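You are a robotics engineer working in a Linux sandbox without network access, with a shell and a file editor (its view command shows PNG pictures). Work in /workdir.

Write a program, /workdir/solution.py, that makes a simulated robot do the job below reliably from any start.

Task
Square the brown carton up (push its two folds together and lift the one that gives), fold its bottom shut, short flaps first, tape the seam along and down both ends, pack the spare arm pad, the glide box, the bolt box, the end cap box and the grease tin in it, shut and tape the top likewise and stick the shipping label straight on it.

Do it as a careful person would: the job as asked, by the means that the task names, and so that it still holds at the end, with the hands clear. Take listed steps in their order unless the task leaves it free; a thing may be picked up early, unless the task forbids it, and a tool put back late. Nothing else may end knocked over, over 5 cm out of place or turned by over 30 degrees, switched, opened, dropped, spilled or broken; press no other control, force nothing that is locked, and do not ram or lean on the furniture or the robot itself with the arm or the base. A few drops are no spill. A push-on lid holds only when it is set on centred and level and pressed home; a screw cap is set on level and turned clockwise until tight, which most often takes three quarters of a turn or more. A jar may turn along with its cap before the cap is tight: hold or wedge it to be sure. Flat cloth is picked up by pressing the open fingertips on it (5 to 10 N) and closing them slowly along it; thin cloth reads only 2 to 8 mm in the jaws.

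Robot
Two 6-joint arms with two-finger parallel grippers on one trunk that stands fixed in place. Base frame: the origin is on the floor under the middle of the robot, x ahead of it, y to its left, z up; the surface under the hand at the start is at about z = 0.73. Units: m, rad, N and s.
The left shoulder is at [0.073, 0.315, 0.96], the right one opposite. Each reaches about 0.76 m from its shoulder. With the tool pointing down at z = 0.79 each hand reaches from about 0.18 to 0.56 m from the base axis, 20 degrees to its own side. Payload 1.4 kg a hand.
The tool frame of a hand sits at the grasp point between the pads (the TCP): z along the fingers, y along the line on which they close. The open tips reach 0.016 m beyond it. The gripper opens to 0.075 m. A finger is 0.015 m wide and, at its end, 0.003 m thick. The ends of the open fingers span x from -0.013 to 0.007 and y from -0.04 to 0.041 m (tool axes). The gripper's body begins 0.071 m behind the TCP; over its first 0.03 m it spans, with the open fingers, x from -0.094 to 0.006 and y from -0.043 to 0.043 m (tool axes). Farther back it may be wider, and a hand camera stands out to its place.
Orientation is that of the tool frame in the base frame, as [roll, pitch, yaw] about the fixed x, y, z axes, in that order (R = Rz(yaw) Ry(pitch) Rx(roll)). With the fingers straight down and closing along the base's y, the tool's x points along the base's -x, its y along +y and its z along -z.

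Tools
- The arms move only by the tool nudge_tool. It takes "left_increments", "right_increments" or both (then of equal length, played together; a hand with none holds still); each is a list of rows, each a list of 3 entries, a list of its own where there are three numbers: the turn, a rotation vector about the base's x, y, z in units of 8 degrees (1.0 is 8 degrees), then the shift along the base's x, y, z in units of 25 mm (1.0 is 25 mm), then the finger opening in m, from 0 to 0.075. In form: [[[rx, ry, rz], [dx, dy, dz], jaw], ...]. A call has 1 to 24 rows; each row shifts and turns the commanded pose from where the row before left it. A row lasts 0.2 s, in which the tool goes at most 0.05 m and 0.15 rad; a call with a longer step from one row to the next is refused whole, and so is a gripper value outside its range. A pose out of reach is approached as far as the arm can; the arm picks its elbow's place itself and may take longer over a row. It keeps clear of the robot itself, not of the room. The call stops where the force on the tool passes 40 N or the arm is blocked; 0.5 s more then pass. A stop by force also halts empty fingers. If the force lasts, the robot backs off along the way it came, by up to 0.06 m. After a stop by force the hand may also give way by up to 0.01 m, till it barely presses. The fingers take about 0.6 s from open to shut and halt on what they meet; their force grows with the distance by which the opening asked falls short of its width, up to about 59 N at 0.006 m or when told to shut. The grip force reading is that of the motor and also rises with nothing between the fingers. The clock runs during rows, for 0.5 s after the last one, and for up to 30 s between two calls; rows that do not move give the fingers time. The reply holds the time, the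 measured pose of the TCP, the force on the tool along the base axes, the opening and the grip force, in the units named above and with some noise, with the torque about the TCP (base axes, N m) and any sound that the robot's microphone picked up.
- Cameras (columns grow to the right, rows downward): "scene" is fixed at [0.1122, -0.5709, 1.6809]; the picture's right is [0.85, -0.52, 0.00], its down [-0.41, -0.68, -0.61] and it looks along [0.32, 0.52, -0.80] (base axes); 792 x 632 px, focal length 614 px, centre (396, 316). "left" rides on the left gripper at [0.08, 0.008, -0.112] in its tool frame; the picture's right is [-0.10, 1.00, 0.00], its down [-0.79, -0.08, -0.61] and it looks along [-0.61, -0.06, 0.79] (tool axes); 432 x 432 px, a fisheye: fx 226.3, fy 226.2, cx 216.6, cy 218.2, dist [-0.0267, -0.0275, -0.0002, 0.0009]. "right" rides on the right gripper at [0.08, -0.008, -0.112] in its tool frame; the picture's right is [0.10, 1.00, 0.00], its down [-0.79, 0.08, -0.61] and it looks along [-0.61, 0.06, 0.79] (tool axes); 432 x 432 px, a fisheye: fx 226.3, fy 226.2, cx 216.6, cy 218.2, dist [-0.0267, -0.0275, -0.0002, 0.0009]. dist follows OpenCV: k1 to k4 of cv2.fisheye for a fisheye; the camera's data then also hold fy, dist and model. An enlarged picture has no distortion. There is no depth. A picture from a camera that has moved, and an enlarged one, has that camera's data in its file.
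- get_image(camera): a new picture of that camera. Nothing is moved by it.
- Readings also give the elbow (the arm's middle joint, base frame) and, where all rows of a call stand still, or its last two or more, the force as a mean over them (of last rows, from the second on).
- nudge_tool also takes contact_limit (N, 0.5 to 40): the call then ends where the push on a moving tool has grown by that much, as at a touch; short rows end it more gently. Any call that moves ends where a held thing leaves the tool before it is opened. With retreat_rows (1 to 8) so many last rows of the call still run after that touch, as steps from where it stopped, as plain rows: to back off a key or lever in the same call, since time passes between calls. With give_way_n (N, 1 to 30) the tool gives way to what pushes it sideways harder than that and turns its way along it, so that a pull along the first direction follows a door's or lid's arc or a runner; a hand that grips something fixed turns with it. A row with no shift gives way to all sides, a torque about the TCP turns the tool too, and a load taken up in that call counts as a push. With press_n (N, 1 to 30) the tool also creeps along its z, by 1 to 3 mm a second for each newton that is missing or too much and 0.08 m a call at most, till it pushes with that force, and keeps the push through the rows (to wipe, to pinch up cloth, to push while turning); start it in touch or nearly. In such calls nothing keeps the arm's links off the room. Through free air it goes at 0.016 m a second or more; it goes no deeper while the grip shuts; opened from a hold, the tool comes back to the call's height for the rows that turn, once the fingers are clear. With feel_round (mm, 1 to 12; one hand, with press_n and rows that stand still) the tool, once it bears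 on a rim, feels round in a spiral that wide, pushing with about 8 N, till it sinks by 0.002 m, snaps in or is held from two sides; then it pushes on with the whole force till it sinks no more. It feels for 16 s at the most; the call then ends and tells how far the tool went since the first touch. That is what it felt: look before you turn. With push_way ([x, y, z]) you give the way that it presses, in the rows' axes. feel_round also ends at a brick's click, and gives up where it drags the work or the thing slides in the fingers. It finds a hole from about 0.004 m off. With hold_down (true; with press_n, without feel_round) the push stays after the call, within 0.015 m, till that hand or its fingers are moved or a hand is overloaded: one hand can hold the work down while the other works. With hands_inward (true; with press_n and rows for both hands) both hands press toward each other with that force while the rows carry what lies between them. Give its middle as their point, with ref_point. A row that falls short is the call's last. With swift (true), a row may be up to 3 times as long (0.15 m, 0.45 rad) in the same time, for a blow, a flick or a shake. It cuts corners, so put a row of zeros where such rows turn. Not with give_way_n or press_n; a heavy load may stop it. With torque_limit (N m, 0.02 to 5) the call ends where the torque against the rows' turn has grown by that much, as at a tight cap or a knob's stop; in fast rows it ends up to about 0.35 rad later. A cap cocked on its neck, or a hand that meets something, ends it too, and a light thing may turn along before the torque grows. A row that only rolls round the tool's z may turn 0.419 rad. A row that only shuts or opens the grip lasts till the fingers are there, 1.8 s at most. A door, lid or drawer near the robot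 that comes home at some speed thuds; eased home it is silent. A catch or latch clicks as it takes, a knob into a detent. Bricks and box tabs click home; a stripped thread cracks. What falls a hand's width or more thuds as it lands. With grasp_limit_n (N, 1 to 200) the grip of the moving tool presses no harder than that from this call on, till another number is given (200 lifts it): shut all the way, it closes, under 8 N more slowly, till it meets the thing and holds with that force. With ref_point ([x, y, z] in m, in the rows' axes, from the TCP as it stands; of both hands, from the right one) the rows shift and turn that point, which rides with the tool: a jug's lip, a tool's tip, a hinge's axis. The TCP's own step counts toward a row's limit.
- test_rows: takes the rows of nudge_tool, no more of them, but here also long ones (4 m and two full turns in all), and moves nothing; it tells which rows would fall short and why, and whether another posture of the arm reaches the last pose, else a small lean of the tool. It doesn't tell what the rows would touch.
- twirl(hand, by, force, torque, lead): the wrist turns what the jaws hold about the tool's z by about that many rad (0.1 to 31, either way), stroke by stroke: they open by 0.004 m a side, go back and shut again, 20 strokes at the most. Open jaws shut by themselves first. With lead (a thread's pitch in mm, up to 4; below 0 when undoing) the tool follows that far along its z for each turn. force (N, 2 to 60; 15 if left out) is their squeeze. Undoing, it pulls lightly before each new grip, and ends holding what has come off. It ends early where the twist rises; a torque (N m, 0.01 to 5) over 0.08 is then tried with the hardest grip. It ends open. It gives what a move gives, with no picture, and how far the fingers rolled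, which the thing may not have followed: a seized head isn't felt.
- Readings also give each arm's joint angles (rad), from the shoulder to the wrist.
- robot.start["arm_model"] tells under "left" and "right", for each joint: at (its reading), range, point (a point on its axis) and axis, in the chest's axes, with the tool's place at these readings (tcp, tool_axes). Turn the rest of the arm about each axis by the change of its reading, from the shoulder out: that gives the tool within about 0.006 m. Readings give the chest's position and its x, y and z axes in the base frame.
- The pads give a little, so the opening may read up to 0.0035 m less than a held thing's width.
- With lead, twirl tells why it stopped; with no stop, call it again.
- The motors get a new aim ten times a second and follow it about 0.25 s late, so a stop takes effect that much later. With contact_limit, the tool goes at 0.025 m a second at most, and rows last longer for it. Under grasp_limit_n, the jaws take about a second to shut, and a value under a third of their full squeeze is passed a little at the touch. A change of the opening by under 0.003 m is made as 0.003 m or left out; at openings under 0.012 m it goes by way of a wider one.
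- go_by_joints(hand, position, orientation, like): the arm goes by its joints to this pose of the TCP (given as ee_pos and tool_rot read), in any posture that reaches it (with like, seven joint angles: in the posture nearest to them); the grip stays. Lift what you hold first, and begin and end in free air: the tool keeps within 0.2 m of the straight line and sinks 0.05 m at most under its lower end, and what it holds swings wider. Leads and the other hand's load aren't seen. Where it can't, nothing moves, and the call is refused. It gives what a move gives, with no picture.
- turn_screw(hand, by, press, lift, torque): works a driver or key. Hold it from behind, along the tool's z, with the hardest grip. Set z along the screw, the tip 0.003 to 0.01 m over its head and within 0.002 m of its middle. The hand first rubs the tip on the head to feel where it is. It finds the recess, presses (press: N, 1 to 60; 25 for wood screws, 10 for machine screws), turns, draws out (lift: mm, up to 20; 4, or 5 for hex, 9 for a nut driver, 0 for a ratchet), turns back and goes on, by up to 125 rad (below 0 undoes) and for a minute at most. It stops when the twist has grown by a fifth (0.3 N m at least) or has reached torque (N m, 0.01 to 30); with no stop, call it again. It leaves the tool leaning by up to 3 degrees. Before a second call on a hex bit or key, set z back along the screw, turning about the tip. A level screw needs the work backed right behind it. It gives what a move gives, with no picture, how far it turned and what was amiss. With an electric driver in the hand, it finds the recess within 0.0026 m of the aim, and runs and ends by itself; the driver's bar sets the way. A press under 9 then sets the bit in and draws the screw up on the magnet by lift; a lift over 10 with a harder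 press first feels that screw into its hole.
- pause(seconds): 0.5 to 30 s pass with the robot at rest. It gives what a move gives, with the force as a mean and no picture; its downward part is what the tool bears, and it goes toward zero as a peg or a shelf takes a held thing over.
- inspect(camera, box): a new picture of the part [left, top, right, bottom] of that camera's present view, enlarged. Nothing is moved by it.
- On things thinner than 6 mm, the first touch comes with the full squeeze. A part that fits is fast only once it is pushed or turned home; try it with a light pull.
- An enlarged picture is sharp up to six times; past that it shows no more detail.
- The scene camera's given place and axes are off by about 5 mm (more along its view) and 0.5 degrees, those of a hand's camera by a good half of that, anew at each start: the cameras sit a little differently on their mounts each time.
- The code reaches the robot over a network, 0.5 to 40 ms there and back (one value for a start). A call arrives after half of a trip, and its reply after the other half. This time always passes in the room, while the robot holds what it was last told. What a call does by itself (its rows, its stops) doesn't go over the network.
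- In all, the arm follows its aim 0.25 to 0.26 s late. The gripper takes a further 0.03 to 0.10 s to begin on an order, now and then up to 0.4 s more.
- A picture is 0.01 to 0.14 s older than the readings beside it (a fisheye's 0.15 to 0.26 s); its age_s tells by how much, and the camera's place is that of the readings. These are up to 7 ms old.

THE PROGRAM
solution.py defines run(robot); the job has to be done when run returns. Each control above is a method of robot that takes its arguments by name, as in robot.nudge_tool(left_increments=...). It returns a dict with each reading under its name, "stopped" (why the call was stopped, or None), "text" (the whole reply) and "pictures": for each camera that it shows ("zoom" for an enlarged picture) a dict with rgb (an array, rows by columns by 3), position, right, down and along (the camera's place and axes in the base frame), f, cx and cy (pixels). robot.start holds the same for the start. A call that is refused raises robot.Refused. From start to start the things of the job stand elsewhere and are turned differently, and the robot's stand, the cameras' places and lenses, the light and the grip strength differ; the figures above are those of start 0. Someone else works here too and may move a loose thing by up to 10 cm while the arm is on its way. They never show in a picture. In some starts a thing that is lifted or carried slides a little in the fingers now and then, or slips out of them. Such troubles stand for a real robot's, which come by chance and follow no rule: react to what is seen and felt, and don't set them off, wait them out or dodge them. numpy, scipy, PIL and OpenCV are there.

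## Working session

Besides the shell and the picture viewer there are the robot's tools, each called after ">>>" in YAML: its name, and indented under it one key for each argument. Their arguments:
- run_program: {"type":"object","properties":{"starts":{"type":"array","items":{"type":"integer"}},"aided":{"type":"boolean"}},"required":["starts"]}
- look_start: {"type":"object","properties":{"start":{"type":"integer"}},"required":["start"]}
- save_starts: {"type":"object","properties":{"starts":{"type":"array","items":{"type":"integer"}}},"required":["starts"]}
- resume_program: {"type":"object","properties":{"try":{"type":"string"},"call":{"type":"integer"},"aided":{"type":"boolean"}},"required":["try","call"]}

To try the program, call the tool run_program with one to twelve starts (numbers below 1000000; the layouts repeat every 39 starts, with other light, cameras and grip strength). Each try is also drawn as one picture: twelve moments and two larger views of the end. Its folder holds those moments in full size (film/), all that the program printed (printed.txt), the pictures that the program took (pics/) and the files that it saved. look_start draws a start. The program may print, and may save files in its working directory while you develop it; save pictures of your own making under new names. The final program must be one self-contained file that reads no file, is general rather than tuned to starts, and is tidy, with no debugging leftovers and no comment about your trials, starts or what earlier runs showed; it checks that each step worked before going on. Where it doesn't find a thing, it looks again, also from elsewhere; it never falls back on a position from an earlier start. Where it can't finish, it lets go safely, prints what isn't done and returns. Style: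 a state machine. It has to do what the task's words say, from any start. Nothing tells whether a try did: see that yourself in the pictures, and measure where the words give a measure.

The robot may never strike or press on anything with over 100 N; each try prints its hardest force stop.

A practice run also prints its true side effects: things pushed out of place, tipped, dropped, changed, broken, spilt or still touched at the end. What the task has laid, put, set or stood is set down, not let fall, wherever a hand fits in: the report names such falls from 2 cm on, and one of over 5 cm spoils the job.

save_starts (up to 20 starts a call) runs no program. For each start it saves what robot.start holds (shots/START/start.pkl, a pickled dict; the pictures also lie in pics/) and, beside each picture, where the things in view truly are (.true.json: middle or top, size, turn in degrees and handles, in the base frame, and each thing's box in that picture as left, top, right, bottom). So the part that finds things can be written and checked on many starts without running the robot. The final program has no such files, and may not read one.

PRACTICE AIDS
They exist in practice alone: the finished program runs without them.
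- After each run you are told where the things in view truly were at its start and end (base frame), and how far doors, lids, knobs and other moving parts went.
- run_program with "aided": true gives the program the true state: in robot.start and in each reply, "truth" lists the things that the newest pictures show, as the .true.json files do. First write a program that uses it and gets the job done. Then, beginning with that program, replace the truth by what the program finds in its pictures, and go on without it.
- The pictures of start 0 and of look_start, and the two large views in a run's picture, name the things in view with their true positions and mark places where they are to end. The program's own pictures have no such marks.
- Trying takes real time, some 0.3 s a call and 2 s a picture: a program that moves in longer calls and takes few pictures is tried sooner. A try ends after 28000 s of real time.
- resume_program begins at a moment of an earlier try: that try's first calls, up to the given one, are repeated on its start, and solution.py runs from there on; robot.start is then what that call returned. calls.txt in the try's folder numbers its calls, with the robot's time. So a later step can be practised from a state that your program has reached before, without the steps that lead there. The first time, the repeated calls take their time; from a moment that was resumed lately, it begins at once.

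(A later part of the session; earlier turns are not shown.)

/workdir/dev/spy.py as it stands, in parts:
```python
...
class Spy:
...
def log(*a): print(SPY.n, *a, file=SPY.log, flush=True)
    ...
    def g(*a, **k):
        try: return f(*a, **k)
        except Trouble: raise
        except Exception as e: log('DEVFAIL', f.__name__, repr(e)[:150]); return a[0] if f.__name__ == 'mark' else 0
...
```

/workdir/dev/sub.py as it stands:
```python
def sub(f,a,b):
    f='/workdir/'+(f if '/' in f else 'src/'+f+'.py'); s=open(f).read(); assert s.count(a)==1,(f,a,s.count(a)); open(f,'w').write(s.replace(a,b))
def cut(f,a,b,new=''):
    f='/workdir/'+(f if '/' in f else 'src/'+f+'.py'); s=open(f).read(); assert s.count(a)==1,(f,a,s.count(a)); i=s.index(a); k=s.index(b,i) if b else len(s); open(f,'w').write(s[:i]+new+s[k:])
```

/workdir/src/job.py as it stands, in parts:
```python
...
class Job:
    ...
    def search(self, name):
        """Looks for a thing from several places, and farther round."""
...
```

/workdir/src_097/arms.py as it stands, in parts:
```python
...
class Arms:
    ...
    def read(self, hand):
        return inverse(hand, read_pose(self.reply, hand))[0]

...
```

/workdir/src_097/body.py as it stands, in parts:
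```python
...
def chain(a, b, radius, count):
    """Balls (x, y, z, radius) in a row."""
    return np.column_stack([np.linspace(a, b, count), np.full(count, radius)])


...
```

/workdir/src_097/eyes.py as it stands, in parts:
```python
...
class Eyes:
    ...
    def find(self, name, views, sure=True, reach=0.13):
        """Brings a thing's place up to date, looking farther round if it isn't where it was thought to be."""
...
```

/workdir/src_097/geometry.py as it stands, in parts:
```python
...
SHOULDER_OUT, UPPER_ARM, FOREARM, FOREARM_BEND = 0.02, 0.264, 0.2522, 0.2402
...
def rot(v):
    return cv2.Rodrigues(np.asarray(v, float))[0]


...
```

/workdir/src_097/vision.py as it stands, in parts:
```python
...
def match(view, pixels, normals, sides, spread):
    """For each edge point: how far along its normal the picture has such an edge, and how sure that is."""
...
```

```bash
cd /workdir; cat src/vision.py; sed -n '/^class Carton/,$p' src/shapes.py
```

```text
# ---------------------------------------------------------------- seeing

# Each colour against the table's grey: log(red / green), log(blue / green), log(green), how far each may stray,
# and how much it counts when it is darker than that.
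COLOURS = np.array([[0, 0, 0], [0.18, -0.265, -0.3], [0.11, -0.225, 0.0], [0.41, -0.66, -0.5], [0.9, -0.11, -0.85],
                    [-0.38, 0.35, -0.5], [-0.55, -0.45, -0.5], [0, 0.01, -0.95], [0, 0.02, 0.25]])
STRAY = np.array([[0.07, 0.08, 0.8], [0.06, 0.08, 0.6], [0.05, 0.07, 0.25], [0.14, 0.2, 0.6], [0.28, 0.14, 0.7],
                  [0.19, 0.15, 0.6], [0.25, 0.2, 0.6], [0.07, 0.08, 0.33], [0.05, 0.06, 0.22]])
SHADE = vec(1, 0.7, 0.6, 0.7, 0.7, 0.7, 0.7, 0.15, 0.7)


def cast(parts, origin, rays):
    """Distance, colour and face normal of what each ray meets first; the table lies behind everything."""
    distance = np.where(rays[:, 2] < -0.01, (TABLE - origin[2]) / np.minimum(rays[:, 2], -0.01), 9.0)
    colour, normal = np.full(len(rays), GREY), np.tile(Z, (len(rays), 1))
    for part in parts:
        R = part.pose[:3, :3]
        o, d = (origin - part.pose[:3, 3]) @ R, rays @ R + 1e-12
        near, far = -o / d - part.half / np.abs(d), -o / d + part.half / np.abs(d)
        if part.disc:
            a, b = d[:, 0] ** 2 + d[:, 1] ** 2, d[:, :2] @ o[:2]
            root = b * b - a * (o[:2] @ o[:2] - part.half[0] ** 2)
            chord = np.where(root > 0, np.sqrt(np.abs(root)), -1.0)
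            near[:, :2], far[:, :2] = ((-b - chord) / a)[:, None], ((-b + chord) / a)[:, None]
        t = near.max(1)
        hit = (t < far.min(1)) & (t > 0) & (t < distance)
        distance[hit], colour[hit], normal[hit] = t[hit], part.colour, R.T[near[hit].argmax(1)]
    return distance, colour, normal


def edge_points(part, spacing):
    """Points along a part's edges, and the edges' directions there, in the part's frame."""
    h, points, ways = part.half, [], []
    if part.disc:
        a = np.arange(0, 2 * np.pi, min(0.4, spacing / h[0]))
        for z in (-h[2], h[2]):
            points.append(np.column_stack([h[0] * np.cos(a), h[0] * np.sin(a), 0 * a + z]))
            ways.append(np.column_stack([-np.sin(a), np.cos(a), 0 * a]))
    for i in () if part.disc else np.nonzero(h > 0.004)[0]:
        n = max(2, int(2 * h[i] / spacing))
        for s, t in ((1, 1), (1, -1), (-1, 1), (-1, -1)):
            points.append(np.roll(np.column_stack([(np.arange(n) + 0.5) * 2 / n - 1, [s] * n, [t] * n]), i, 1) * h)
            ways.append(np.tile(np.eye(3)[i], (n, 1)))
    return np.vstack(points), np.vstack(ways)


class View:
    """One picture: its camera, its colours, and where the robot hides the scene."""

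    def __init__(self, picture, pose=None):
        told = frame(np.column_stack([picture[k] for k in ('right', 'down', 'along')]), picture['position'])
        self.pose = told if pose is None else pose
        self.focal = vec(picture['f'], picture.get('fy', picture['f']))
        self.centre = vec(picture['cx'], picture['cy'])
        self.bulge = picture['dist'] if picture.get('model') == 'fisheye' else None
        logs = np.log(cv2.GaussianBlur(picture['rgb'].astype(np.float32), (0, 0), 0.6) + 8)
        self.tints = np.dstack([logs[..., 0] - logs[..., 1], logs[..., 2] - logs[..., 1], logs[..., 1]])
        self.shares, self.trust = [], 1.0
        self.free = np.zeros(logs.shape[:2], np.uint8)
        self.free[2:-2, 2:-2] = 1
        if self.bulge is not None:
            v, u = np.indices(self.free.shape)
            self.free[np.hypot(u - self.centre[0], v - self.centre[1]) > 0.98 * self.focal[0]] = 0

    def bent(self, angle):
        k, square = self.bulge, angle * angle
        return 1 + square * (k[0] + square * (k[1] + square * (k[2] + square * k[3])))

    def project(self, points, pose=None):
        pose = self.pose if pose is None else pose
        p = (np.atleast_2d(points) - pose[:3, 3]) @ pose[:3, :3]
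        if self.bulge is None:
            return self.centre + self.focal * p[..., :2] / np.maximum(p[..., 2:], 1e-3)
        r = np.hypot(p[..., :1], p[..., 1:2]) + 1e-12
        angle = np.minimum(np.arctan2(r, p[..., 2:]), 1.4)
        return self.centre + self.focal * p[..., :2] * (angle * self.bent(angle) / r)

    def rays(self, pixels, pose=None):
        pose = self.pose if pose is None else pose
        p = (np.atleast_2d(pixels) - self.centre) / self.focal
        r = np.hypot(p[:, :1], p[:, 1:]) + 1e-12
        angle = np.arctan(r)
        for _ in range(0 if self.bulge is None else 6):
            angle = np.minimum(r / self.bent(angle), 1.4)
        return np.hstack([p / r * np.sin(angle), np.cos(angle)]) @ pose[:3, :3].T

    def hide(self, points):
        """Masks what lies behind a convex piece of the robot."""
        if ((points - self.pose[:3, 3]) @ self.pose[:3, 2]).min() > 0.005:
            hull = cv2.convexHull(np.clip(self.project(points), -5000, 5000).astype(np.int32))
            cv2.fillConvexPoly(self.free, hull, 0)

    def hide_balls(self, balls, margin):
        ring = np.exp(1j * np.arange(10) * np.pi / 5)[:, None]
        for ball in balls:
            axes = tool(ball[:3], ball[:3] - self.pose[:3, 3], self.pose[:3, 0])
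            self.hide(ball[:3] + (ball[3] + margin) * (ring.real * axes[:3, 0] + ring.imag * axes[:3, 1]))

    def sample(self, pixels, layer=None):
        """Colours at pixels given in a table of any shape, and whether the scene shows there."""
        layer = self.tints if layer is None else layer
        count = pixels.size // 2
        at = np.resize(pixels.astype(np.float32), (count // 1024 + 1, 1024, 2))
        values = cv2.remap(layer, at, None, cv2.INTER_LINEAR).reshape(-1, *layer.shape[2:])[:count]
        free = cv2.remap(self.free, at, None, cv2.INTER_NEAREST).ravel()[:count]
        return values.reshape(pixels.shape[:-1] + layer.shape[2:]), free.reshape(pixels.shape[:-1]) > 0

    def table_grey(self):
        """The commonest colour on the table's top."""
        spots = np.stack(np.meshgrid(np.arange(0.27, 0.75, 0.01), np.arange(-0.6, 0.6, 0.01), [TABLE]), -1)
        tints, free = self.sample(self.project(spots.reshape(-1, 3)))
        tints = tints[free & (tints[:, 2] > 4.2)]
        mode = np.zeros(3)
        for width in (0.15, 0.1, 0.06, 0.04, 0.03, 0.03):
            weight = np.exp(-((tints - mode)[:, :2] ** 2).sum(1) / (2 * width ** 2)) + 1e-12
            mode = weight @ tints / weight.sum()
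        return mode.astype(np.float32)

    def share(self, colour):
        """A picture of how clearly each pixel has this colour and no other."""
        if not self.shares:
            like = [likeness(self.tints, c).astype(np.float32) for c in range(len(COLOURS))]
            self.shares = [one * one / (sum(like) + 0.05) for one in like]
        return self.shares[colour]


def likeness(tints, colour):
    """How like a colour (or one colour for each row) these balanced tints are, from 0 to 1."""
    off = (tints - COLOURS[colour]) / STRAY[colour]
    off[..., 2] *= np.where(off[..., 2] < 0, SHADE[colour], 1)
    return np.exp(-(off ** 2).sum(-1) / 2)


def linear(tints):
    """Tints as amounts of light, which mix evenly across an edge; brightness counts less than hue."""
    return np.exp(tints[..., 2:]) * np.concatenate([np.exp(tints[..., :2]) - 1, 0 * tints[..., 2:] + 0.25], -1)


class Outline:
    """The edges of some parts that show from a place, with the colours that belong on their two sides."""

    def __init__(self, origin, focal, parts, others, spacing):
        found = [edge_points(part, spacing) for part in parts]
        self.owner = np.concatenate([np.full(len(points), i) for i, (points, _) in enumerate(found)])
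        self.local, ways = (np.vstack(column) for column in zip(*found))
        self.ways = np.einsum('nij,nj->ni', np.array([part.pose[:3, :3] for part in parts])[self.owner], ways)
        rays = self.points(parts) - origin
        distance = np.linalg.norm(rays, axis=1)
        rays /= distance[:, None]
        self.across = np.cross(rays, self.ways)
        self.across /= np.linalg.norm(self.across, axis=1)[:, None] + 1e-9
        fan = np.vstack([rays + pixels / focal * self.across for pixels in (0, -1.6, 1.6)])
        depth, colour, face = (a.reshape(3, -1, *a.shape[1:]) for a in cast(parts + others, origin, fan))
        self.sides = colour[1:].T
        crease = np.abs((face[1] * face[2]).sum(1)) < 0.9
        leap = np.abs(depth[1] - depth[2]) > 0.12 * distance
        self.keep((depth[0] > distance - 0.0015) & ((colour[1] != colour[2]) | crease | leap))

    def keep(self, chosen):
        for name in ('owner', 'local', 'ways', 'across', 'sides'):
            setattr(self, name, getattr(self, name)[chosen])

    def points(self, parts):
        poses = np.array([part.pose for part in parts])[self.owner]
        return np.einsum('nij,nj->ni', poses[:, :3, :3], self.local) + poses[:, :3, 3]

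    def lay_on(self, view, pose, parts):
        """Keeps what the picture can show, and gives its pixels and their normals."""
        self.keep(view.sample(view.project(self.points(parts), pose))[1])
        points = self.points(parts)
        pixels = view.project(points, pose)
        along = view.project(points + 0.002 * self.ways, pose) - pixels
        return pixels, along[:, ::-1] * [-1, 1] / (np.linalg.norm(along, axis=1)[:, None] + 1e-9)


def match(view, pixels, normals, sides, spread):
    """For each edge point: how far along its normal the picture has such an edge, and how sure that is."""
    reach = int(2.5 * spread) + 1
    steps = np.arange(-reach - 3, reach + 4.0)
    tints, free = view.sample(pixels[:, None] + steps[:, None] * normals[:, None])
    before, after = (tints[:, :-6] + tints[:, 1:-5]) / 2, (tints[:, 6:] + tints[:, 5:-1]) / 2
    fits = likeness(before, sides[:, :1]) * likeness(after, sides[:, 1:])
    contrast = linear(COLOURS[sides[:, 1]]) - linear(COLOURS[sides[:, 0]])
    size, values = (contrast ** 2).sum(1)[:, None], linear(tints)
    slope = np.where(size > 0, ((values[:, 2:] - values[:, :-2]) @ contrast[:, :, None])[..., 0] / (size + 1e-9),
                     2.5 * np.abs(tints[:, 2:, 2] - tints[:, :-2, 2]))
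    low, middle, high = slope[:, 1:-3], slope[:, 2:-2], slope[:, 3:-1]
    peak = (middle >= low) & (middle > high) & free[:, :-6] & free[:, 6:]
    offsets = steps[3:-3] + (high - low) / np.maximum(2 * (2 * middle - low - high), 1e-6) * peak
    score = peak * np.sqrt(fits) * np.clip(middle / 0.25, 0, 1) ** 2 * np.exp(-offsets ** 2 / (2 * spread ** 2))
    best = np.arange(len(score)), score.argmax(1)
    return offsets[best], score[best] / (score.sum(1) + 0.08)


def nudged(pose, x):
    """A pose shifted by x[:3] and turned by x[3:], both along its own axes."""
    return pose @ frame(rot(x[3:]), x[:3])


def fit(build, x, sigma, views, others=(), spreads=(6, 4, 3, 2, 1.5, 1.3), spacing=0.01, likely=None):
    """Moves the numbers x till the parts and cameras that build(x) gives agree with the pictures' edges.

    Returns them, and the share of the outline that was met."""
    likely, x, sigma = (np.array(a, float) for a in (x if likely is None else likely, x, sigma))
    for spread in spreads:
        parts, poses = build(x)
        tried = [build(x + 1e-3 * step) for step in np.diag(sigma)]
        rows = []
        for i, view in enumerate(views):
            outline = Outline(poses[i][:3, 3], view.focal[0], parts, list(others), spacing)
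            pixels, normals = outline.lay_on(view, poses[i], parts)
            slopes = [((view.project(outline.points(p), c[i]) - pixels) * normals).sum(1) * 1e3 for p, c in tried]
            rows.append(np.column_stack([*slopes, *match(view, pixels, normals, outline.sides, spread), np.full(len(pixels), view.trust)]))
        rows = np.vstack(rows)
        slopes, (offset, sure, trust) = rows[:, :-3], rows[:, -3:].T
        step = np.zeros(len(x))
        for width in (2 * spread, spread, 0.6 * spread, 0.6 * spread):
            weight = trust * sure / (1 + ((offset - slopes @ step) / width) ** 2) ** 2 / (1 + spread) ** 2
            firmness = (slopes.T * weight) @ slopes + np.eye(len(x))
            step = np.linalg.solve(firmness, slopes.T @ (weight * offset) - (x - likely) / sigma)
        x = x + step * sigma
    met = (sure > 0.4) & (np.abs(offset - slopes @ step) < 1.15 * spreads[-1])
    return x, met.sum() / (len(met) + 5)


def colour_scores(parts, centre, views, moves, blur):
    """For each move (x, y, yaw about the centre): how well the moved parts lie over their colours, up to about 0.7."""
    def after(some, points):
        flat = np.exp(1j * some[:, 2:]) * (points[:, 0] + 1j * points[:, 1]) + some[:, :1] + 1j * some[:, 1:2]
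        return centre + np.stack([flat.real, flat.imag, 0 * flat.real + points[:, 2]], -1)

    total, count = np.zeros(len(moves)), 1e-9
    spacing = max(np.linalg.norm(part.half) for part in parts) / 7
    for view in views:
        outline = Outline(view.pose[:3, 3], view.focal[0], parts, [], spacing)
        pixels = blur * view.focal[0] / np.linalg.norm(centre - view.pose[:3, 3])
        for colour in {part.colour for part in parts}:
            inward = (outline.sides == colour) @ [-1, 1]
            points = (outline.points(parts) - centre)[inward != 0]
            step = (blur * inward[:, None] * outline.across)[inward != 0]
            layer = cv2.GaussianBlur(view.share(colour), (0, 0), 0.6 * pixels)
            for some in np.array_split(np.arange(len(moves)), len(moves) // 200 + 1):
                (inner, shows), (outer, also) = (view.sample(view.project(after(moves[some], p)), layer)
                                                 for p in (points + step, points - step))
                total[some] += ((inner - outer) * (shows & also)).sum(1)
            count += len(points)
    return total / count


def search(parts, centre, views, reach, swing):
    """The move on the table, within reach and swing, that lays the parts best over their colours, and its score."""
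    size = max(np.linalg.norm((part.pose[:3, 3] - centre)[:2]) + np.linalg.norm(part.half[:2]) for part in parts)
    best, spans = np.zeros(3), vec(reach, reach, swing)
    for step in (0.015, 0.005):
        steps = vec(step, step, min(0.3, 1.3 * step / size))
        axes = [np.linspace(-span, span, 2 * int(np.ceil(span / s)) + 1) for span, s in zip(spans, steps)]
        moves = best + np.stack(np.meshgrid(*axes), -1).reshape(-1, 3)
        scores = colour_scores(parts, centre, views, moves, 0.003 + 0.5 * step)
        best, spans = moves[scores.argmax()], np.minimum(steps, spans)
    return best, scores.max()
class Carton(namedtuple('Carton', 'place stance opening flaps')):
    """The carton. Its place lies on the table, under the front wall when it lies and else under its middle, with y
    along the long walls. The flaps' angles are those of the end that faces the robot or faces up."""

    def middle(self):
        if self.stance == LYING:
            return self.place @ shift(0, 0, CARD / 2) @ inv(wall_frames(self.opening)[0])
        height = CREASES[0] + (FLAP if self.stance == ON_FLAPS else CARD / 2)
        return self.place @ shift(0, 0, height) @ turn(np.pi / 2 * Y)

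    def centre(self):
        """The standing carton's middle, with z up."""
        return raised(self.place, self.middle()[2, 3] - TABLE)

    def parts(self):
        parts, far_end = [], np.pi / 2 if self.stance == ON_BOTTOM else 0.0
        for i, wall in enumerate(wall_frames(self.opening)):
            span, crease = (LENGTH, WIDTH)[i % 2], CREASES[i % 2]
            parts.append(box(wall, (2 * crease, span, CARD), BROWN))
            for end, angle in ((-1, self.flaps[i]), (1, far_end)):
                hinge = wall @ shift(end * crease * X) @ turn(-end * angle * Y)
                parts.append(box(hinge @ shift(end * FLAP / 2 * X), (FLAP, span - SLOT, CARD), BROWN))
        return placed(self.middle(), parts)


def clearance(balls, parts):
    """The least gap between any of the balls and any of the parts."""
    if not parts:
        return 1.0
    poses, half = np.array([part.pose for part in parts]), np.array([part.half for part in parts])
    local = np.einsum('pji,pbj->pbi', poses[:, :3, :3], balls[:, :3] - poses[:, None, :3, 3])
    beyond = np.abs(local) - half[:, None]
    discs = np.array([part.disc for part in parts])
    beyond[discs, :, 0] = np.hypot(local[discs, :, 0], local[discs, :, 1]) - half[discs, :1]
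    beyond[discs, :, 1] = -1
    return (np.linalg.norm(np.maximum(beyond, 0), axis=2) + np.minimum(beyond.max(2), 0) - balls[:, 3]).min()
```

View /workdir/view/m.png

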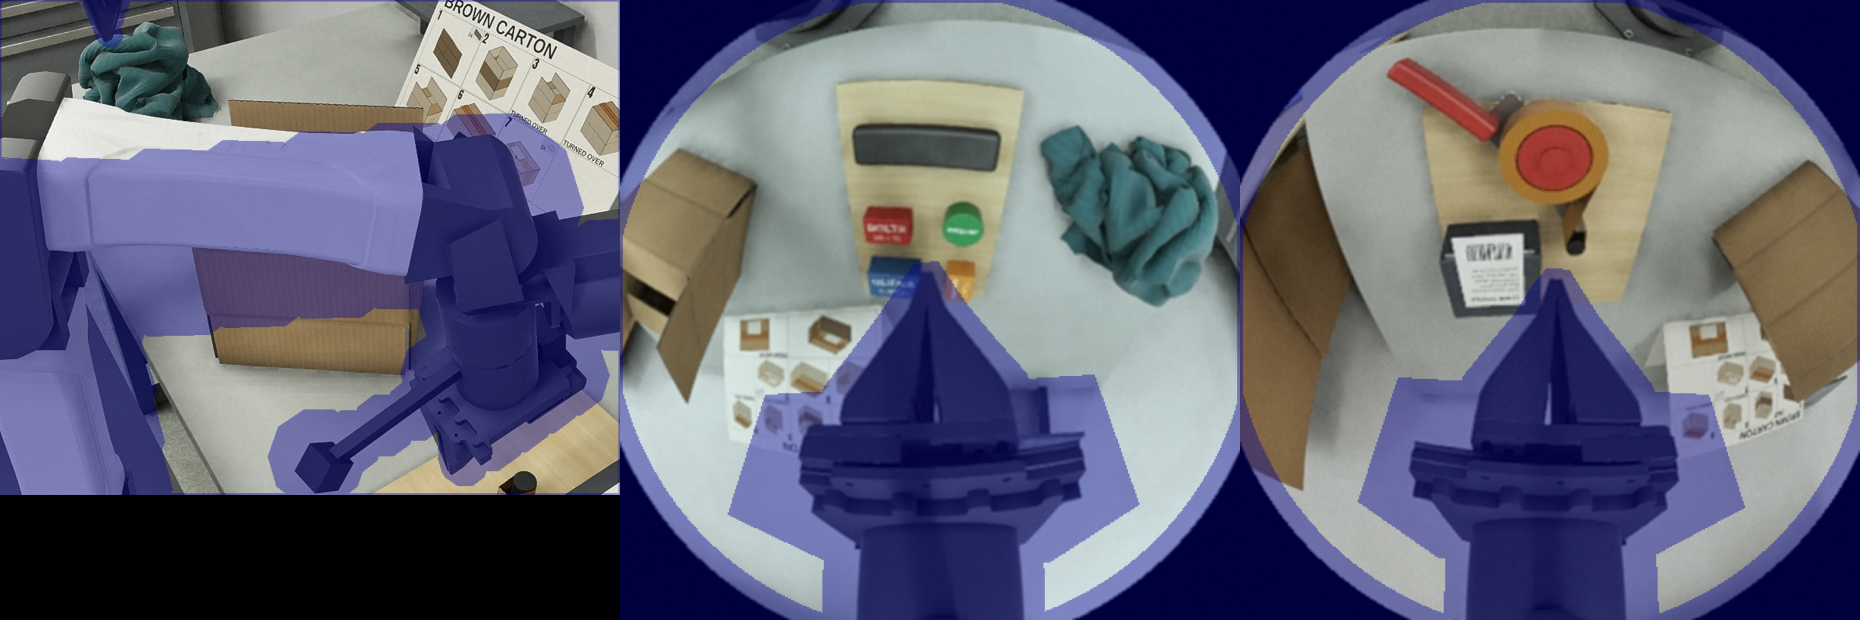

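```bash
cd /workdir; cat dev/t14.py | head -60; cat src/body.py; grep -c "long flap" runs/*/log.txt | grep -v ":0" | wc -l; python3 - <<'EOF'
import glob,re
for f in sorted(glob.glob('/workdir/runs/*/log.txt')):
    L=open(f).read().split('\n')
    for i,l in enumerate(L):
        m=re.match(r'(\d+) long flap was (\S+) got \[\s*(\S+?)\s*\] met \[(\S+) (\S+)\]',l)
        if m and float(m[5])>float(m[4])+0.12:
            c=[x for x in L[i-2:i] if ' carton met' in x][-1]
            print(f[14:26],l,'|',c[c.find('bot'):])
EOF
```

```text
exec(open('/workdir/dev/lab.py').read())
def note(tag,met=None,**k): METS.append(np.round(met,2))
def state_at(f):
  R=os.path.dirname(f)+'/'; n=int(R.split('start')[1][:-1]); d=pickle.load(open(f,'rb')); st=d['state']
  j=Job(Fake(n%39 if n%39<20 else 0)); E=j.eyes; E.__dict__.update(st['eyes']); E.carton=Carton(*st['carton'])
  for h in HANDS: j.arms[h].__dict__.update(st['arms'][h]); j.arms[h].held=st['held'][h] and Held(*st['held'][h])
  js=[(g,json.load(open(g))) for g in sorted(glob.glob(R+'pics/*.json')) if 'true' not in g]; V=[]
  cs=[int(l.split()[0]) for l in open(R+'calls.txt') if l.split()[0].isdigit() and l.split()[3] in('get_image','inspect')]; ns=sorted(int(os.path.basename(g).split('_')[0]) for g,_ in js); PICNO=dict(zip(cs[::-1],ns[::-1]))
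  for cam,call,meta,reply in d['views']:
    g=min(js,key=lambda g:1e-7*abs(int(os.path.basename(g[0]).split('_')[0])-PICNO.get(call,0))+np.abs(np.subtract(g[1]['position'],meta['position'])).sum()+abs(g[1]['f']-meta['f'])+abs(g[1]['cx']-meta['cx'])+abs(g[1]['age_s']-meta['age_s']))[0]
    rgb=cv2.imread(g[:-5]+'.png')[:,:,::-1]; j.arms.reply=dict(reply); V.append(E.view_of(cam,dict(meta,rgb=rgb))); V[-1].rgb=rgb
  return j,V,st
if __name__=='__main__':
 for f in sorted(glob.glob('/workdir/runs/0[67][1689]*/n*_carton.pkl'))[int(sys.argv[1])::2]:
  st=pickle.load(open(f,'rb'))['state']; c=Carton(*st['carton'])
  if c.stance!=ON_FLAPS or c.flaps[1]<1 or len(pickle.load(open(f,'rb'))['views'])<3 or st['held']['right']: continue
  j,V,st=state_at(f); METS=[]; t=time.time(); long=c.flaps[0]>0.15 or c.flaps[2]>0.15
  if long: j.eyes.carton=c._replace(flaps=vec(50,90,50,90)*DEG)
  a=j.eyes.find_flaps(V,[0,2] if long else [1,3],(10,30,50) if long else (10,50,90))
  print(f[14:-11],'LS'[1-long],(j.eyes.carton.flaps/DEG).round(),'true',[round(st['box'][2].get((w,-1),-99)) for w in WALLS],*METS,'%.1fs'%(time.time()-t),flush=True)


# ---------------------------------------------------------------- the robot's own shape

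# Cuts through a finger: height along the tool's z, its far edge along x, its thickness.
FINGER = np.array([[0.016, -0.008, 0.003], [0.0, -0.014, 0.008], [-0.02, -0.034, 0.014], [-0.04, -0.056, 0.022],
                   [-0.055, -0.09, 0.028], [-0.07, -0.094, 0.028]])
FINGER_EDGE, OPEN_TIPS = 0.006, np.array([[0.005, -0.0403, TIP], [0.005, 0.0403, TIP]])
UPPER_BALLS, WRIST_BALLS, ARM_BALLS = 6, 13, 18


def chain(a, b, radius, count):
    """Balls (x, y, z, radius) in a row."""
    return np.column_stack([np.linspace(a, b, count), np.full(count, radius)])


def cover(part):
    """Balls that cover a longish part."""
    reach = (part.half[0] - 0.6 * part.half[1]) * X
    return moved(part.pose, chain(-reach, reach, 1.1 * part.half[1], 2 + int(part.half[0] / part.half[1])))


def moved(pose, balls):
    return np.column_stack([apply(pose, balls[:, :3]), balls[:, 3]])


PALM = np.vstack([chain((-0.044, 0, -0.166), (-0.044, 0, -0.11), 0.035, 3),
                  chain((0, 0, -0.1), (0.07, 0, -0.118), 0.012, 4), [[0.092, 0, -0.124, 0.022]]]
                 + [chain((-0.078, y, -0.08), (-0.01, y, -0.08), 0.02, 4) for y in (-0.026, 0.026)])
FINGER_BALLS = np.vstack([chain((-0.002, 0, 0.008), (-0.01, 0, -0.05), 0.01, 5),
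                          chain((-0.014, 0, -0.014), (-0.06, 0, -0.055), 0.012, 4)])


def ball_gap(some, others):
    return (np.linalg.norm(some[:, None, :3] - others[:, :3], axis=2) - some[:, 3:] - others[:, 3]).min()


def arm_balls(hand, q, jaw):
    """Balls that cover an arm from its shoulder to its fingertips."""
    T, p, axes = forward(hand, q)
    fingers = [FINGER_BALLS + [0, side * (jaw / 2 + 0.002), 0, 0] for side in (-1, 1)]
    return np.vstack([chain(p[1], p[2], 0.05, 6), chain(p[2], p[3], 0.045, 7), chain(p[3], p[4], 0.04, 3),
                      chain(p[4] + 0.04 * axes[4], p[4] + 0.068 * axes[4], 0.033, 2), moved(T, np.vstack([PALM] + fingers))])


def hand_hulls(jaw, margin):
    """Convex pieces of a hand in the tool's frame, grown by a margin."""
    def cut(z, xs, ys):
        return [(x, y, z) for x in xs for y in ys]

    hulls = [cut(-0.056, (-0.09, 0.008), (-0.052, 0, 0.052)) + cut(-0.1, (-0.09, 0.008), (-0.052, 0, 0.052)),
             cut(-0.09, (-0.07, -0.015), (-0.033, 0.033)) + cut(-0.17, (-0.07, -0.015), (-0.033, 0.033))]
    for side in (-1, 1):
        cuts = [cut(z + margin, (far - margin, FINGER_EDGE + margin),
                    side * (jaw / 2 + vec(-margin, thick + margin))) for z, far, thick in FINGER]
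        hulls += [a + b for a, b in zip(cuts, cuts[1:])]
    return [np.array(hull) for hull in hulls]
26
098_start96/ 562 long flap was -1.72 got [-30.7] met [0.43 0.67] | bot 90/90/90/90 top -1/90/-1/94
101_start20/ 191 long flap was -0.06 got [29.5] met [0.35 0.53] | bot -2/94/-1/146 top 1/0/0/0
101_start20/ 222 long flap was 49.14 got [22.5] met [0.39 0.76] | bot 1/93/22/89 top -0/0/1/0
101_start20/ 222 long flap was 47.59 got [2.] met [0.34 0.77] | bot 1/93/22/89 top -0/0/1/0
```

```bash
cd /workdir; python3 - <<'EOF'
import glob,re
n=0
for f in sorted(glob.glob('/workdir/runs/0[6-9]*/log.txt')+glob.glob('/workdir/runs/1*/log.txt')):
    L=open(f).read().split('\n')
    prev=None
    for i,l in enumerate(L):
        if ' == ' in l:
            st=l.split()[2]
            if st=='fold_long' and prev=='fold_short':
                c=[x for x in L[:i] if ' carton met' in x][-1]
                m=re.search(r'bot (\S+) top (\S+)',c)
                if m:
                    b,t=[[float(v) if v!='?' else 0 for v in g.split('/')] for g in m.groups()]
                    e=t if b[0]>80 else b; n+=1
                    if max(abs(e[0]),abs(e[2]))>5: print(f[14:26],c[:200])
            if st=='tape' and prev=='fold_long':
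                c=[x for x in L[:i] if ' carton met' in x][-1]
                m=re.search(r'flaps (\S+) .*bot (\S+) top (\S+)',c)
                if m:
                    s,b,t=[[float(v) if v!='?' else 0 for v in g.split('/')] for g in m.groups()]
                    e=t if t[1]>60 else b
                    if min(e[0],e[2])<45: print('LONG',f[14:26],c[:200])
            prev=st
print(n)
EOF
grep -h "long flap" runs/09*/log.txt runs/10*/log.txt | awk '{gsub(/[\[\]]/,""); w=$5; m=$(NF-1); k=(w>20?"bent":"up"); print k, int(m*10)/10}' | sort | uniq -c
```

```text
LONG 066_start6/l 284 carton met [0.23 0.20 0.36 0.45] at 0.463 0.271 84 open 91 flaps 44/92/50/89 err [-3.6 -1.6 0.9] -0.2 tilt -0 open 90.7 bot 2/90/52/87 top -5/-1/7/1
LONG 068_start19/ 192 carton met [0.20 0.18 0.25 0.27] at 0.505 -0.014 74 open 88 flaps 53/90/50/89 err [ -1. -3.5 -29.7] 0.7 tilt 3 open 88.3 bot 2/11/2/72 top -0/-1/11/-0
LONG 078_start1/l 215 carton met [0.28 0.46] at 0.410 -0.025 63 open 90 flaps 53/90/52/90 err [-2.7 5. 0.6] -0.2 tilt 0 open 87.7 bot 53/93/16/92 top 1/0/-1/-0
083_start15/ 210 carton met [0.54] at 0.420 0.034 56 open 90 flaps -8/91/-1/91 err [0. 3.9 0.8] 0.6 tilt 0 open 88.9 bot -10/92/-0/93 top 1/0/0/0
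091_start58/ 555 carton met [0.38 0.47] at 0.454 0.016 53 open 93 flaps -1/89/-1/88 err [-0.7 1.6 0.7] 0.3 tilt -0 open 87.8 bot 90/90/90/90 top -19/84/-0/92
LONG 091_start58/ 585 carton met [0.12 0.41] at 0.439 -0.028 68 open 91 flaps 54/91/51/89 err [3. 3. 0.7] -0.0 tilt 0 open 88.8 bot 90/90/90/90 top 2/84/9/92
098_start93/ 712 carton met [0.53] at 0.454 0.037 60 open 93 flaps -6/90/-1/88 err [-0.6 2.2 0.9] 0.3 tilt 0 open 87.9 bot 90/90/90/90 top -7/86/-1/94
122
      1 bent 0
      2 bent 0.3
      5 bent 0.5
     25 bent 0.6
     41 bent 0.7
     21 bent 0.8
      3 up 0.3
      3 up 0.4
     10 up 0.5
     16 up 0.6
     40 up 0.7
     28 up 0.8
      2 up 0.9
```

```bash
cd /workdir; sed -n '/^SHOULDER/,$p' src/geometry.py | head -70; cat dev/lab.py | head -50
```

```text
SHOULDER = {'left': np.array([0.06, 0.3, 0.96]), 'right': np.array([0.06, -0.3, 0.96])}
SHOULDER_OUT, UPPER_ARM, FOREARM, FOREARM_BEND = 0.02, 0.264, 0.2522, 0.2402
WRIST_LINK, HAND_LENGTH, FINGER_OFFSET, TIP = 0.074, 0.1662, 0.044, 0.016
JOINT_LOW = np.array([-2.5, -1.536, 0.035, -1.536, -1.536, -2.059])
JOINT_HIGH = np.array([2.5, 2.059, 3.054, 1.536, 1.536, 2.059])


def vec(*a):
    return np.array(a, float)


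def unit(v):
    return np.asarray(v, float) / np.linalg.norm(v)


def rot(v):
    return cv2.Rodrigues(np.asarray(v, float))[0]


def rotvec(R):
    return Rotation.from_matrix(R).as_rotvec()


def frame(R, p):
    T = np.eye(4)
    T[:3, :3], T[:3, 3] = R, p
    return T


def shift(*v):
    return frame(np.eye(3), vec(*v).ravel())


def turn(v, about=(0, 0, 0)):
    R = rot(v)
    return frame(R, np.asarray(about) - R @ about)


def inv(T):
    return frame(T[:3, :3].T, -T[:3, :3].T @ T[:3, 3])


def apply(T, P):
    return np.asarray(P, float) @ T[:3, :3].T + T[:3, 3]


def tool(p, z, x):
    """Tool frame at p with the fingers along z and the camera side toward x."""
    z = unit(z)
    x = unit(x - np.dot(x, z) * z)
    return frame(np.column_stack([x, np.cross(z, x), z]), p)


def blend(A, B, s):
    return frame(rot(s * rotvec(B[:3, :3] @ A[:3, :3].T)) @ A[:3, :3], A[:3, 3] + s * (B[:3, 3] - A[:3, 3]))


def forward(hand, q):
    """Tool frame, and a point and an axis for each joint."""
    e, n = vec(np.cos(q[0]), np.sin(q[0]), 0), vec(-np.sin(q[0]), np.cos(q[0]), 0)
    way = lambda a: np.sin(a) * e + np.cos(a) * Z
    shoulder = SHOULDER[hand] + SHOULDER_OUT * e
    elbow = shoulder + UPPER_ARM * way(q[1])
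    wrist = elbow + FOREARM * way(q[1] + q[2] - FOREARM_BEND)
    d, m = way(q[1] + q[2] + q[3]), way(q[1] + q[2] + q[3] + np.pi / 2)
    knuckle = wrist + WRIST_LINK * d
    z = np.cos(q[4]) * d + np.sin(q[4]) * n
    y = np.cos(q[4]) * n - np.sin(q[4]) * d
    x, y = np.cos(q[5]) * m + np.sin(q[5]) * y, np.cos(q[5]) * y - np.sin(q[5]) * m
    T = frame(np.column_stack([x, y, z]), knuckle + HAND_LENGTH * z + FINGER_OFFSET * x)
import sys,os,glob,pickle,json,time
MODULES=('geometry','shapes','body','vision','arms','eyes','poses','job')
for f in MODULES:
    if os.path.exists('/workdir/src/%s.py'%f): exec(compile(open('/workdir/src/%s.py'%f).read(),'/workdir/src/%s.py'%f,'exec'))
exec(open('/workdir/dev/common.py').read())
def load(f):
    d=pickle.load(open(f,'rb')); d['cam']['rgb']=cv2.imread(f[:-4]+'.png')[:,:,::-1]; return d
def sheet(ims,cols,f='/workdir/view/m.png',scale=1):
    h=max(i.shape[0] for i in ims); w=max(i.shape[1] for i in ims); rows=-(-len(ims)//cols); M=np.zeros((rows*h,cols*w,3),np.uint8)
    for n,i in enumerate(ims): M[n//cols*h:n//cols*h+i.shape[0],n%cols*w:n%cols*w+i.shape[1]]=i
    cv2.imwrite(f,cv2.resize(M,None,fx=scale,fy=scale,interpolation=cv2.INTER_AREA))
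def which(d):
    if d['cam'].get('model')!='fisheye': return 'scene'
    return min(HANDS,key=lambda h:np.linalg.norm(vec(*d['cam']['position'])-apply(read_pose(d['last'],h),[0.08,0,-0.112])))
def start_of(n): return pickle.load(open('/workdir/shots/%s/start.pkl'%n,'rb'))
class Fake:
    class Refused(Exception): pass
    def __init__(s,n): s.start=start_of(n)
def note(*a,**k): pass
def peek(*a): return 0
say=true_roller=note
def draw2(v,rgb,parts,others=()):
    im=cv2.resize(np.ascontiguousarray(rgb[...,::-1]),None,fx=2,fy=2,interpolation=cv2.INTER_CUBIC)
    m=cv2.resize(v.free,None,fx=2,fy=2,interpolation=cv2.INTER_NEAREST)==0; im[m]=(im[m]*0.6+(60,0,0)).astype(np.uint8)
    if parts:
        o=Outline(v.pose[:3,3],v.focal[0],parts,list(others),0.006); px,n=o.lay_on(v,v.pose,parts)
        if len(px):
            off,sure=match(v,px,n,o.sides,1.3)
            for p,a,s in zip(px,off,sure): cv2.circle(im,tuple((2*p+0.5).astype(int).tolist()),2,(0,255,0) if s>.4 and abs(a)<1.5 else (0,0,255),-1)
    return im
```

```bash
cd /workdir; cat > /tmp/e2.py <<'EOF'
exec(open('/workdir/dev/sub.py').read())
sub('body','''    return np.vstack([chain(p[1], p[2], 0.05, 6), chain(p[2], p[3], 0.045, 7),''','''    bend = p[3] - np.cos(FOREARM_BEND) * rot(FOREARM_BEND * axes[2]) @ (p[3] - p[2])
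    return np.vstack([chain(p[1], p[2], 0.05, 6), chain(bend, p[3], 0.045, 7),''')
EOF
python3 /tmp/e2.py; sed -i 's/j=Job(Fake(n%39 if n%39<20 else 0))/j=Job(Fake(n if os.path.exists("\/workdir\/shots\/%d"%n) else n%39 if n%39<28 else 0))/' dev/t14.py; dev/o 620 3 101_start20/n0191_carton:0 101_start20/n0222_carton:0 101_start20/n0195_carton:0 098_start96/n0562_carton:0 098_start96/n0576_carton:0 101_start20/n0168_carton:0
```

```text
(no output)
```

View /workdir/view/m.png

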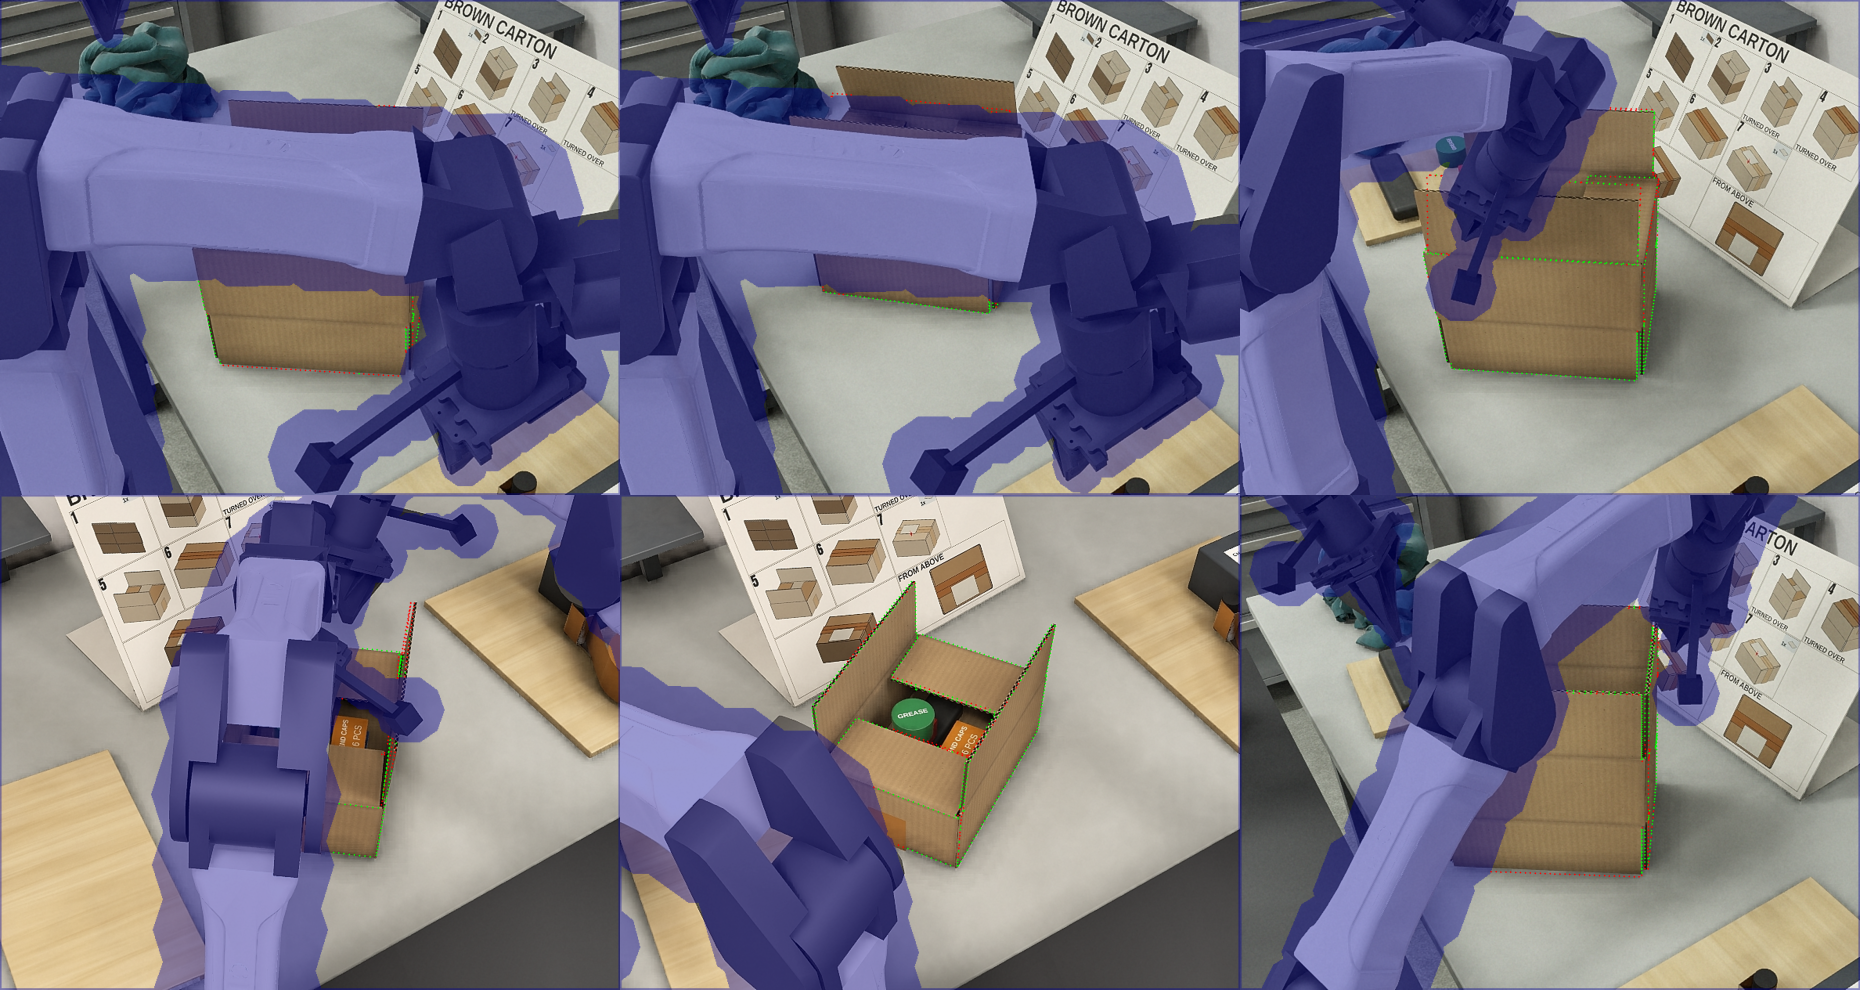

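```bash
cd /workdir; cat runs/0[789]*/printed.txt runs/10*/printed.txt | grep -v "^Not done\|^The job" | sed 's/stopped in row [0-9]* //' | cut -c1-90 | sort | uniq -c | sort -rn | head -50; grep -B2 "has been moved" runs/0[6789]*/log.txt runs/10*/log.txt | grep -v TROUBLE | cut -c1-130 | head -30
```

```text
     30 tape: the tape didn't stick all the way
     22 fold_short: a flap doesn't give
     12 squeeze: a fingertip slipped off its fold
     10   File "<frozen runpy>", line 88, in _run_code
      9 squeeze: the carton didn't give
      9 recover: can't make out the gun
      9 Traceback (most recent call last):
      9   File "<frozen runpy>", line 203, in _run_module_as_main
      8 fold_long: a hand can't reach its place
      7 _pickle.PicklingError: Can't pickle <class '<run_path>.Part'>: import of module '<run_path
      7   File "solution.py", line 2189, in mark
      7   File "solution.py", line 2067, in run
      7     state = mark(state)  # dev
      7     SPY.marks[state] = pickle.loads(pickle.dumps(dict(state_of(), state=state))); pickle.d
      7                                     ~~~~~~~~~~~~^^^^^^^^^^^^^^^^^^^^^^^^^^^^^^^
      6 tape: (right hand): the held thing left the tool; the commanded pose is now the measured o
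      6 fold_short: a short flap springs up too far
      5 stand_up: a flap slipped out of the jaws
      5 recover: can't make out the label
      5 pack: (left hand): the held thing left the tool; the commanded pose is now the measured on
      4 stand_up: a hand fell short of its place
      4 recover: can't make out the glide box
      4 recover: a hand fell short of its place
      4 pack: the jaws missed the end cap box
      4 pack: the jaws don't get round the end cap box
      4 fetch_board: the order board didn't follow
      4 fetch_board: can't make out the carton
      4 centre: the carton isn't between the boards
      3 squeeze: (right hand): the force on the tool passed its limit at 40 N (the readings are fr
      3 pack: the jaws don't get round the spare arm pad
      2 turn_over: can't make out the carton
      2 tape: the roller left the seam
      2 survey: can't see the glide box
      2 square_up: (right hand): the force on the tool passed its limit at 40 N (the readings are 
      2 return_board: can't make out the order board
      2 pack: the jaws don't get round the glide box
      2 pack: a hand fell short of its place
      2 pack: (left hand): the force on the tool passed its limit at 45 N (the readings are from a
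      2 pack: (left hand): the arm was blocked (forearm on something outside); the commanded pose 
      2 lay_gun: can't make out the gun
      2 fold_short: a hand can't reach its place
      2 The label doesn't sit straight.
      1 turn_gun: the gun doesn't lie where it was set
      1 tape: can't make out the carton
      1 tape: can't make out how the gun sits in the jaws
      1 squeeze: (right hand): the arm was blocked (hand on something outside); the commanded pose
      1 square_up: the carton has been moved
      1 return_board: the order board didn't follow
runs/083_start12/log.txt-213 carton met [0.32 0.28] at 0.412 -0.052 44 open 88 flaps 0/12/1/-2 err [-14.5 22.7 0.8] -0.0 tilt 0 op
runs/083_start12/log.txt-217 carton met [0.24 0.27] at 0.443 -0.093 40 open 85 flaps 1/12/1/-2 err [ 10.6 -23.9 0.8] 0.4 tilt 0 op
--
runs/086_start49/log.txt-425 find met [0.80] grease tin at 0.483 0.201 0.742 -15 err -3.7 5.0 -0.2 mm -89.1 deg
runs/086_start49/log.txt-429 carton met [0.22 0.27] at 0.433 -0.064 41 open 90 flaps 1/-2/1/1 err [ -6.4 14.5 -70.5] -89.6 tilt 88
--
runs/092_start83/log.txt-109 == square_up t=144
runs/092_start83/log.txt-113 carton met [0.36 0.54] at 0.554 0.077 -3 open 24 flaps 0/-0/0/0 err [0.4 2.3 1.1] -0.0 tilt 0 open 22
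--
runs/098_start96/log.txt-562 == fold_long t=797
runs/098_start96/log.txt-566 carton met [0.18 0.53] at 0.470 -0.013 33 open 93 flaps -1/95/-31/90 err [-1.7 0.8 0.7] 0.4 tilt 0 op
```

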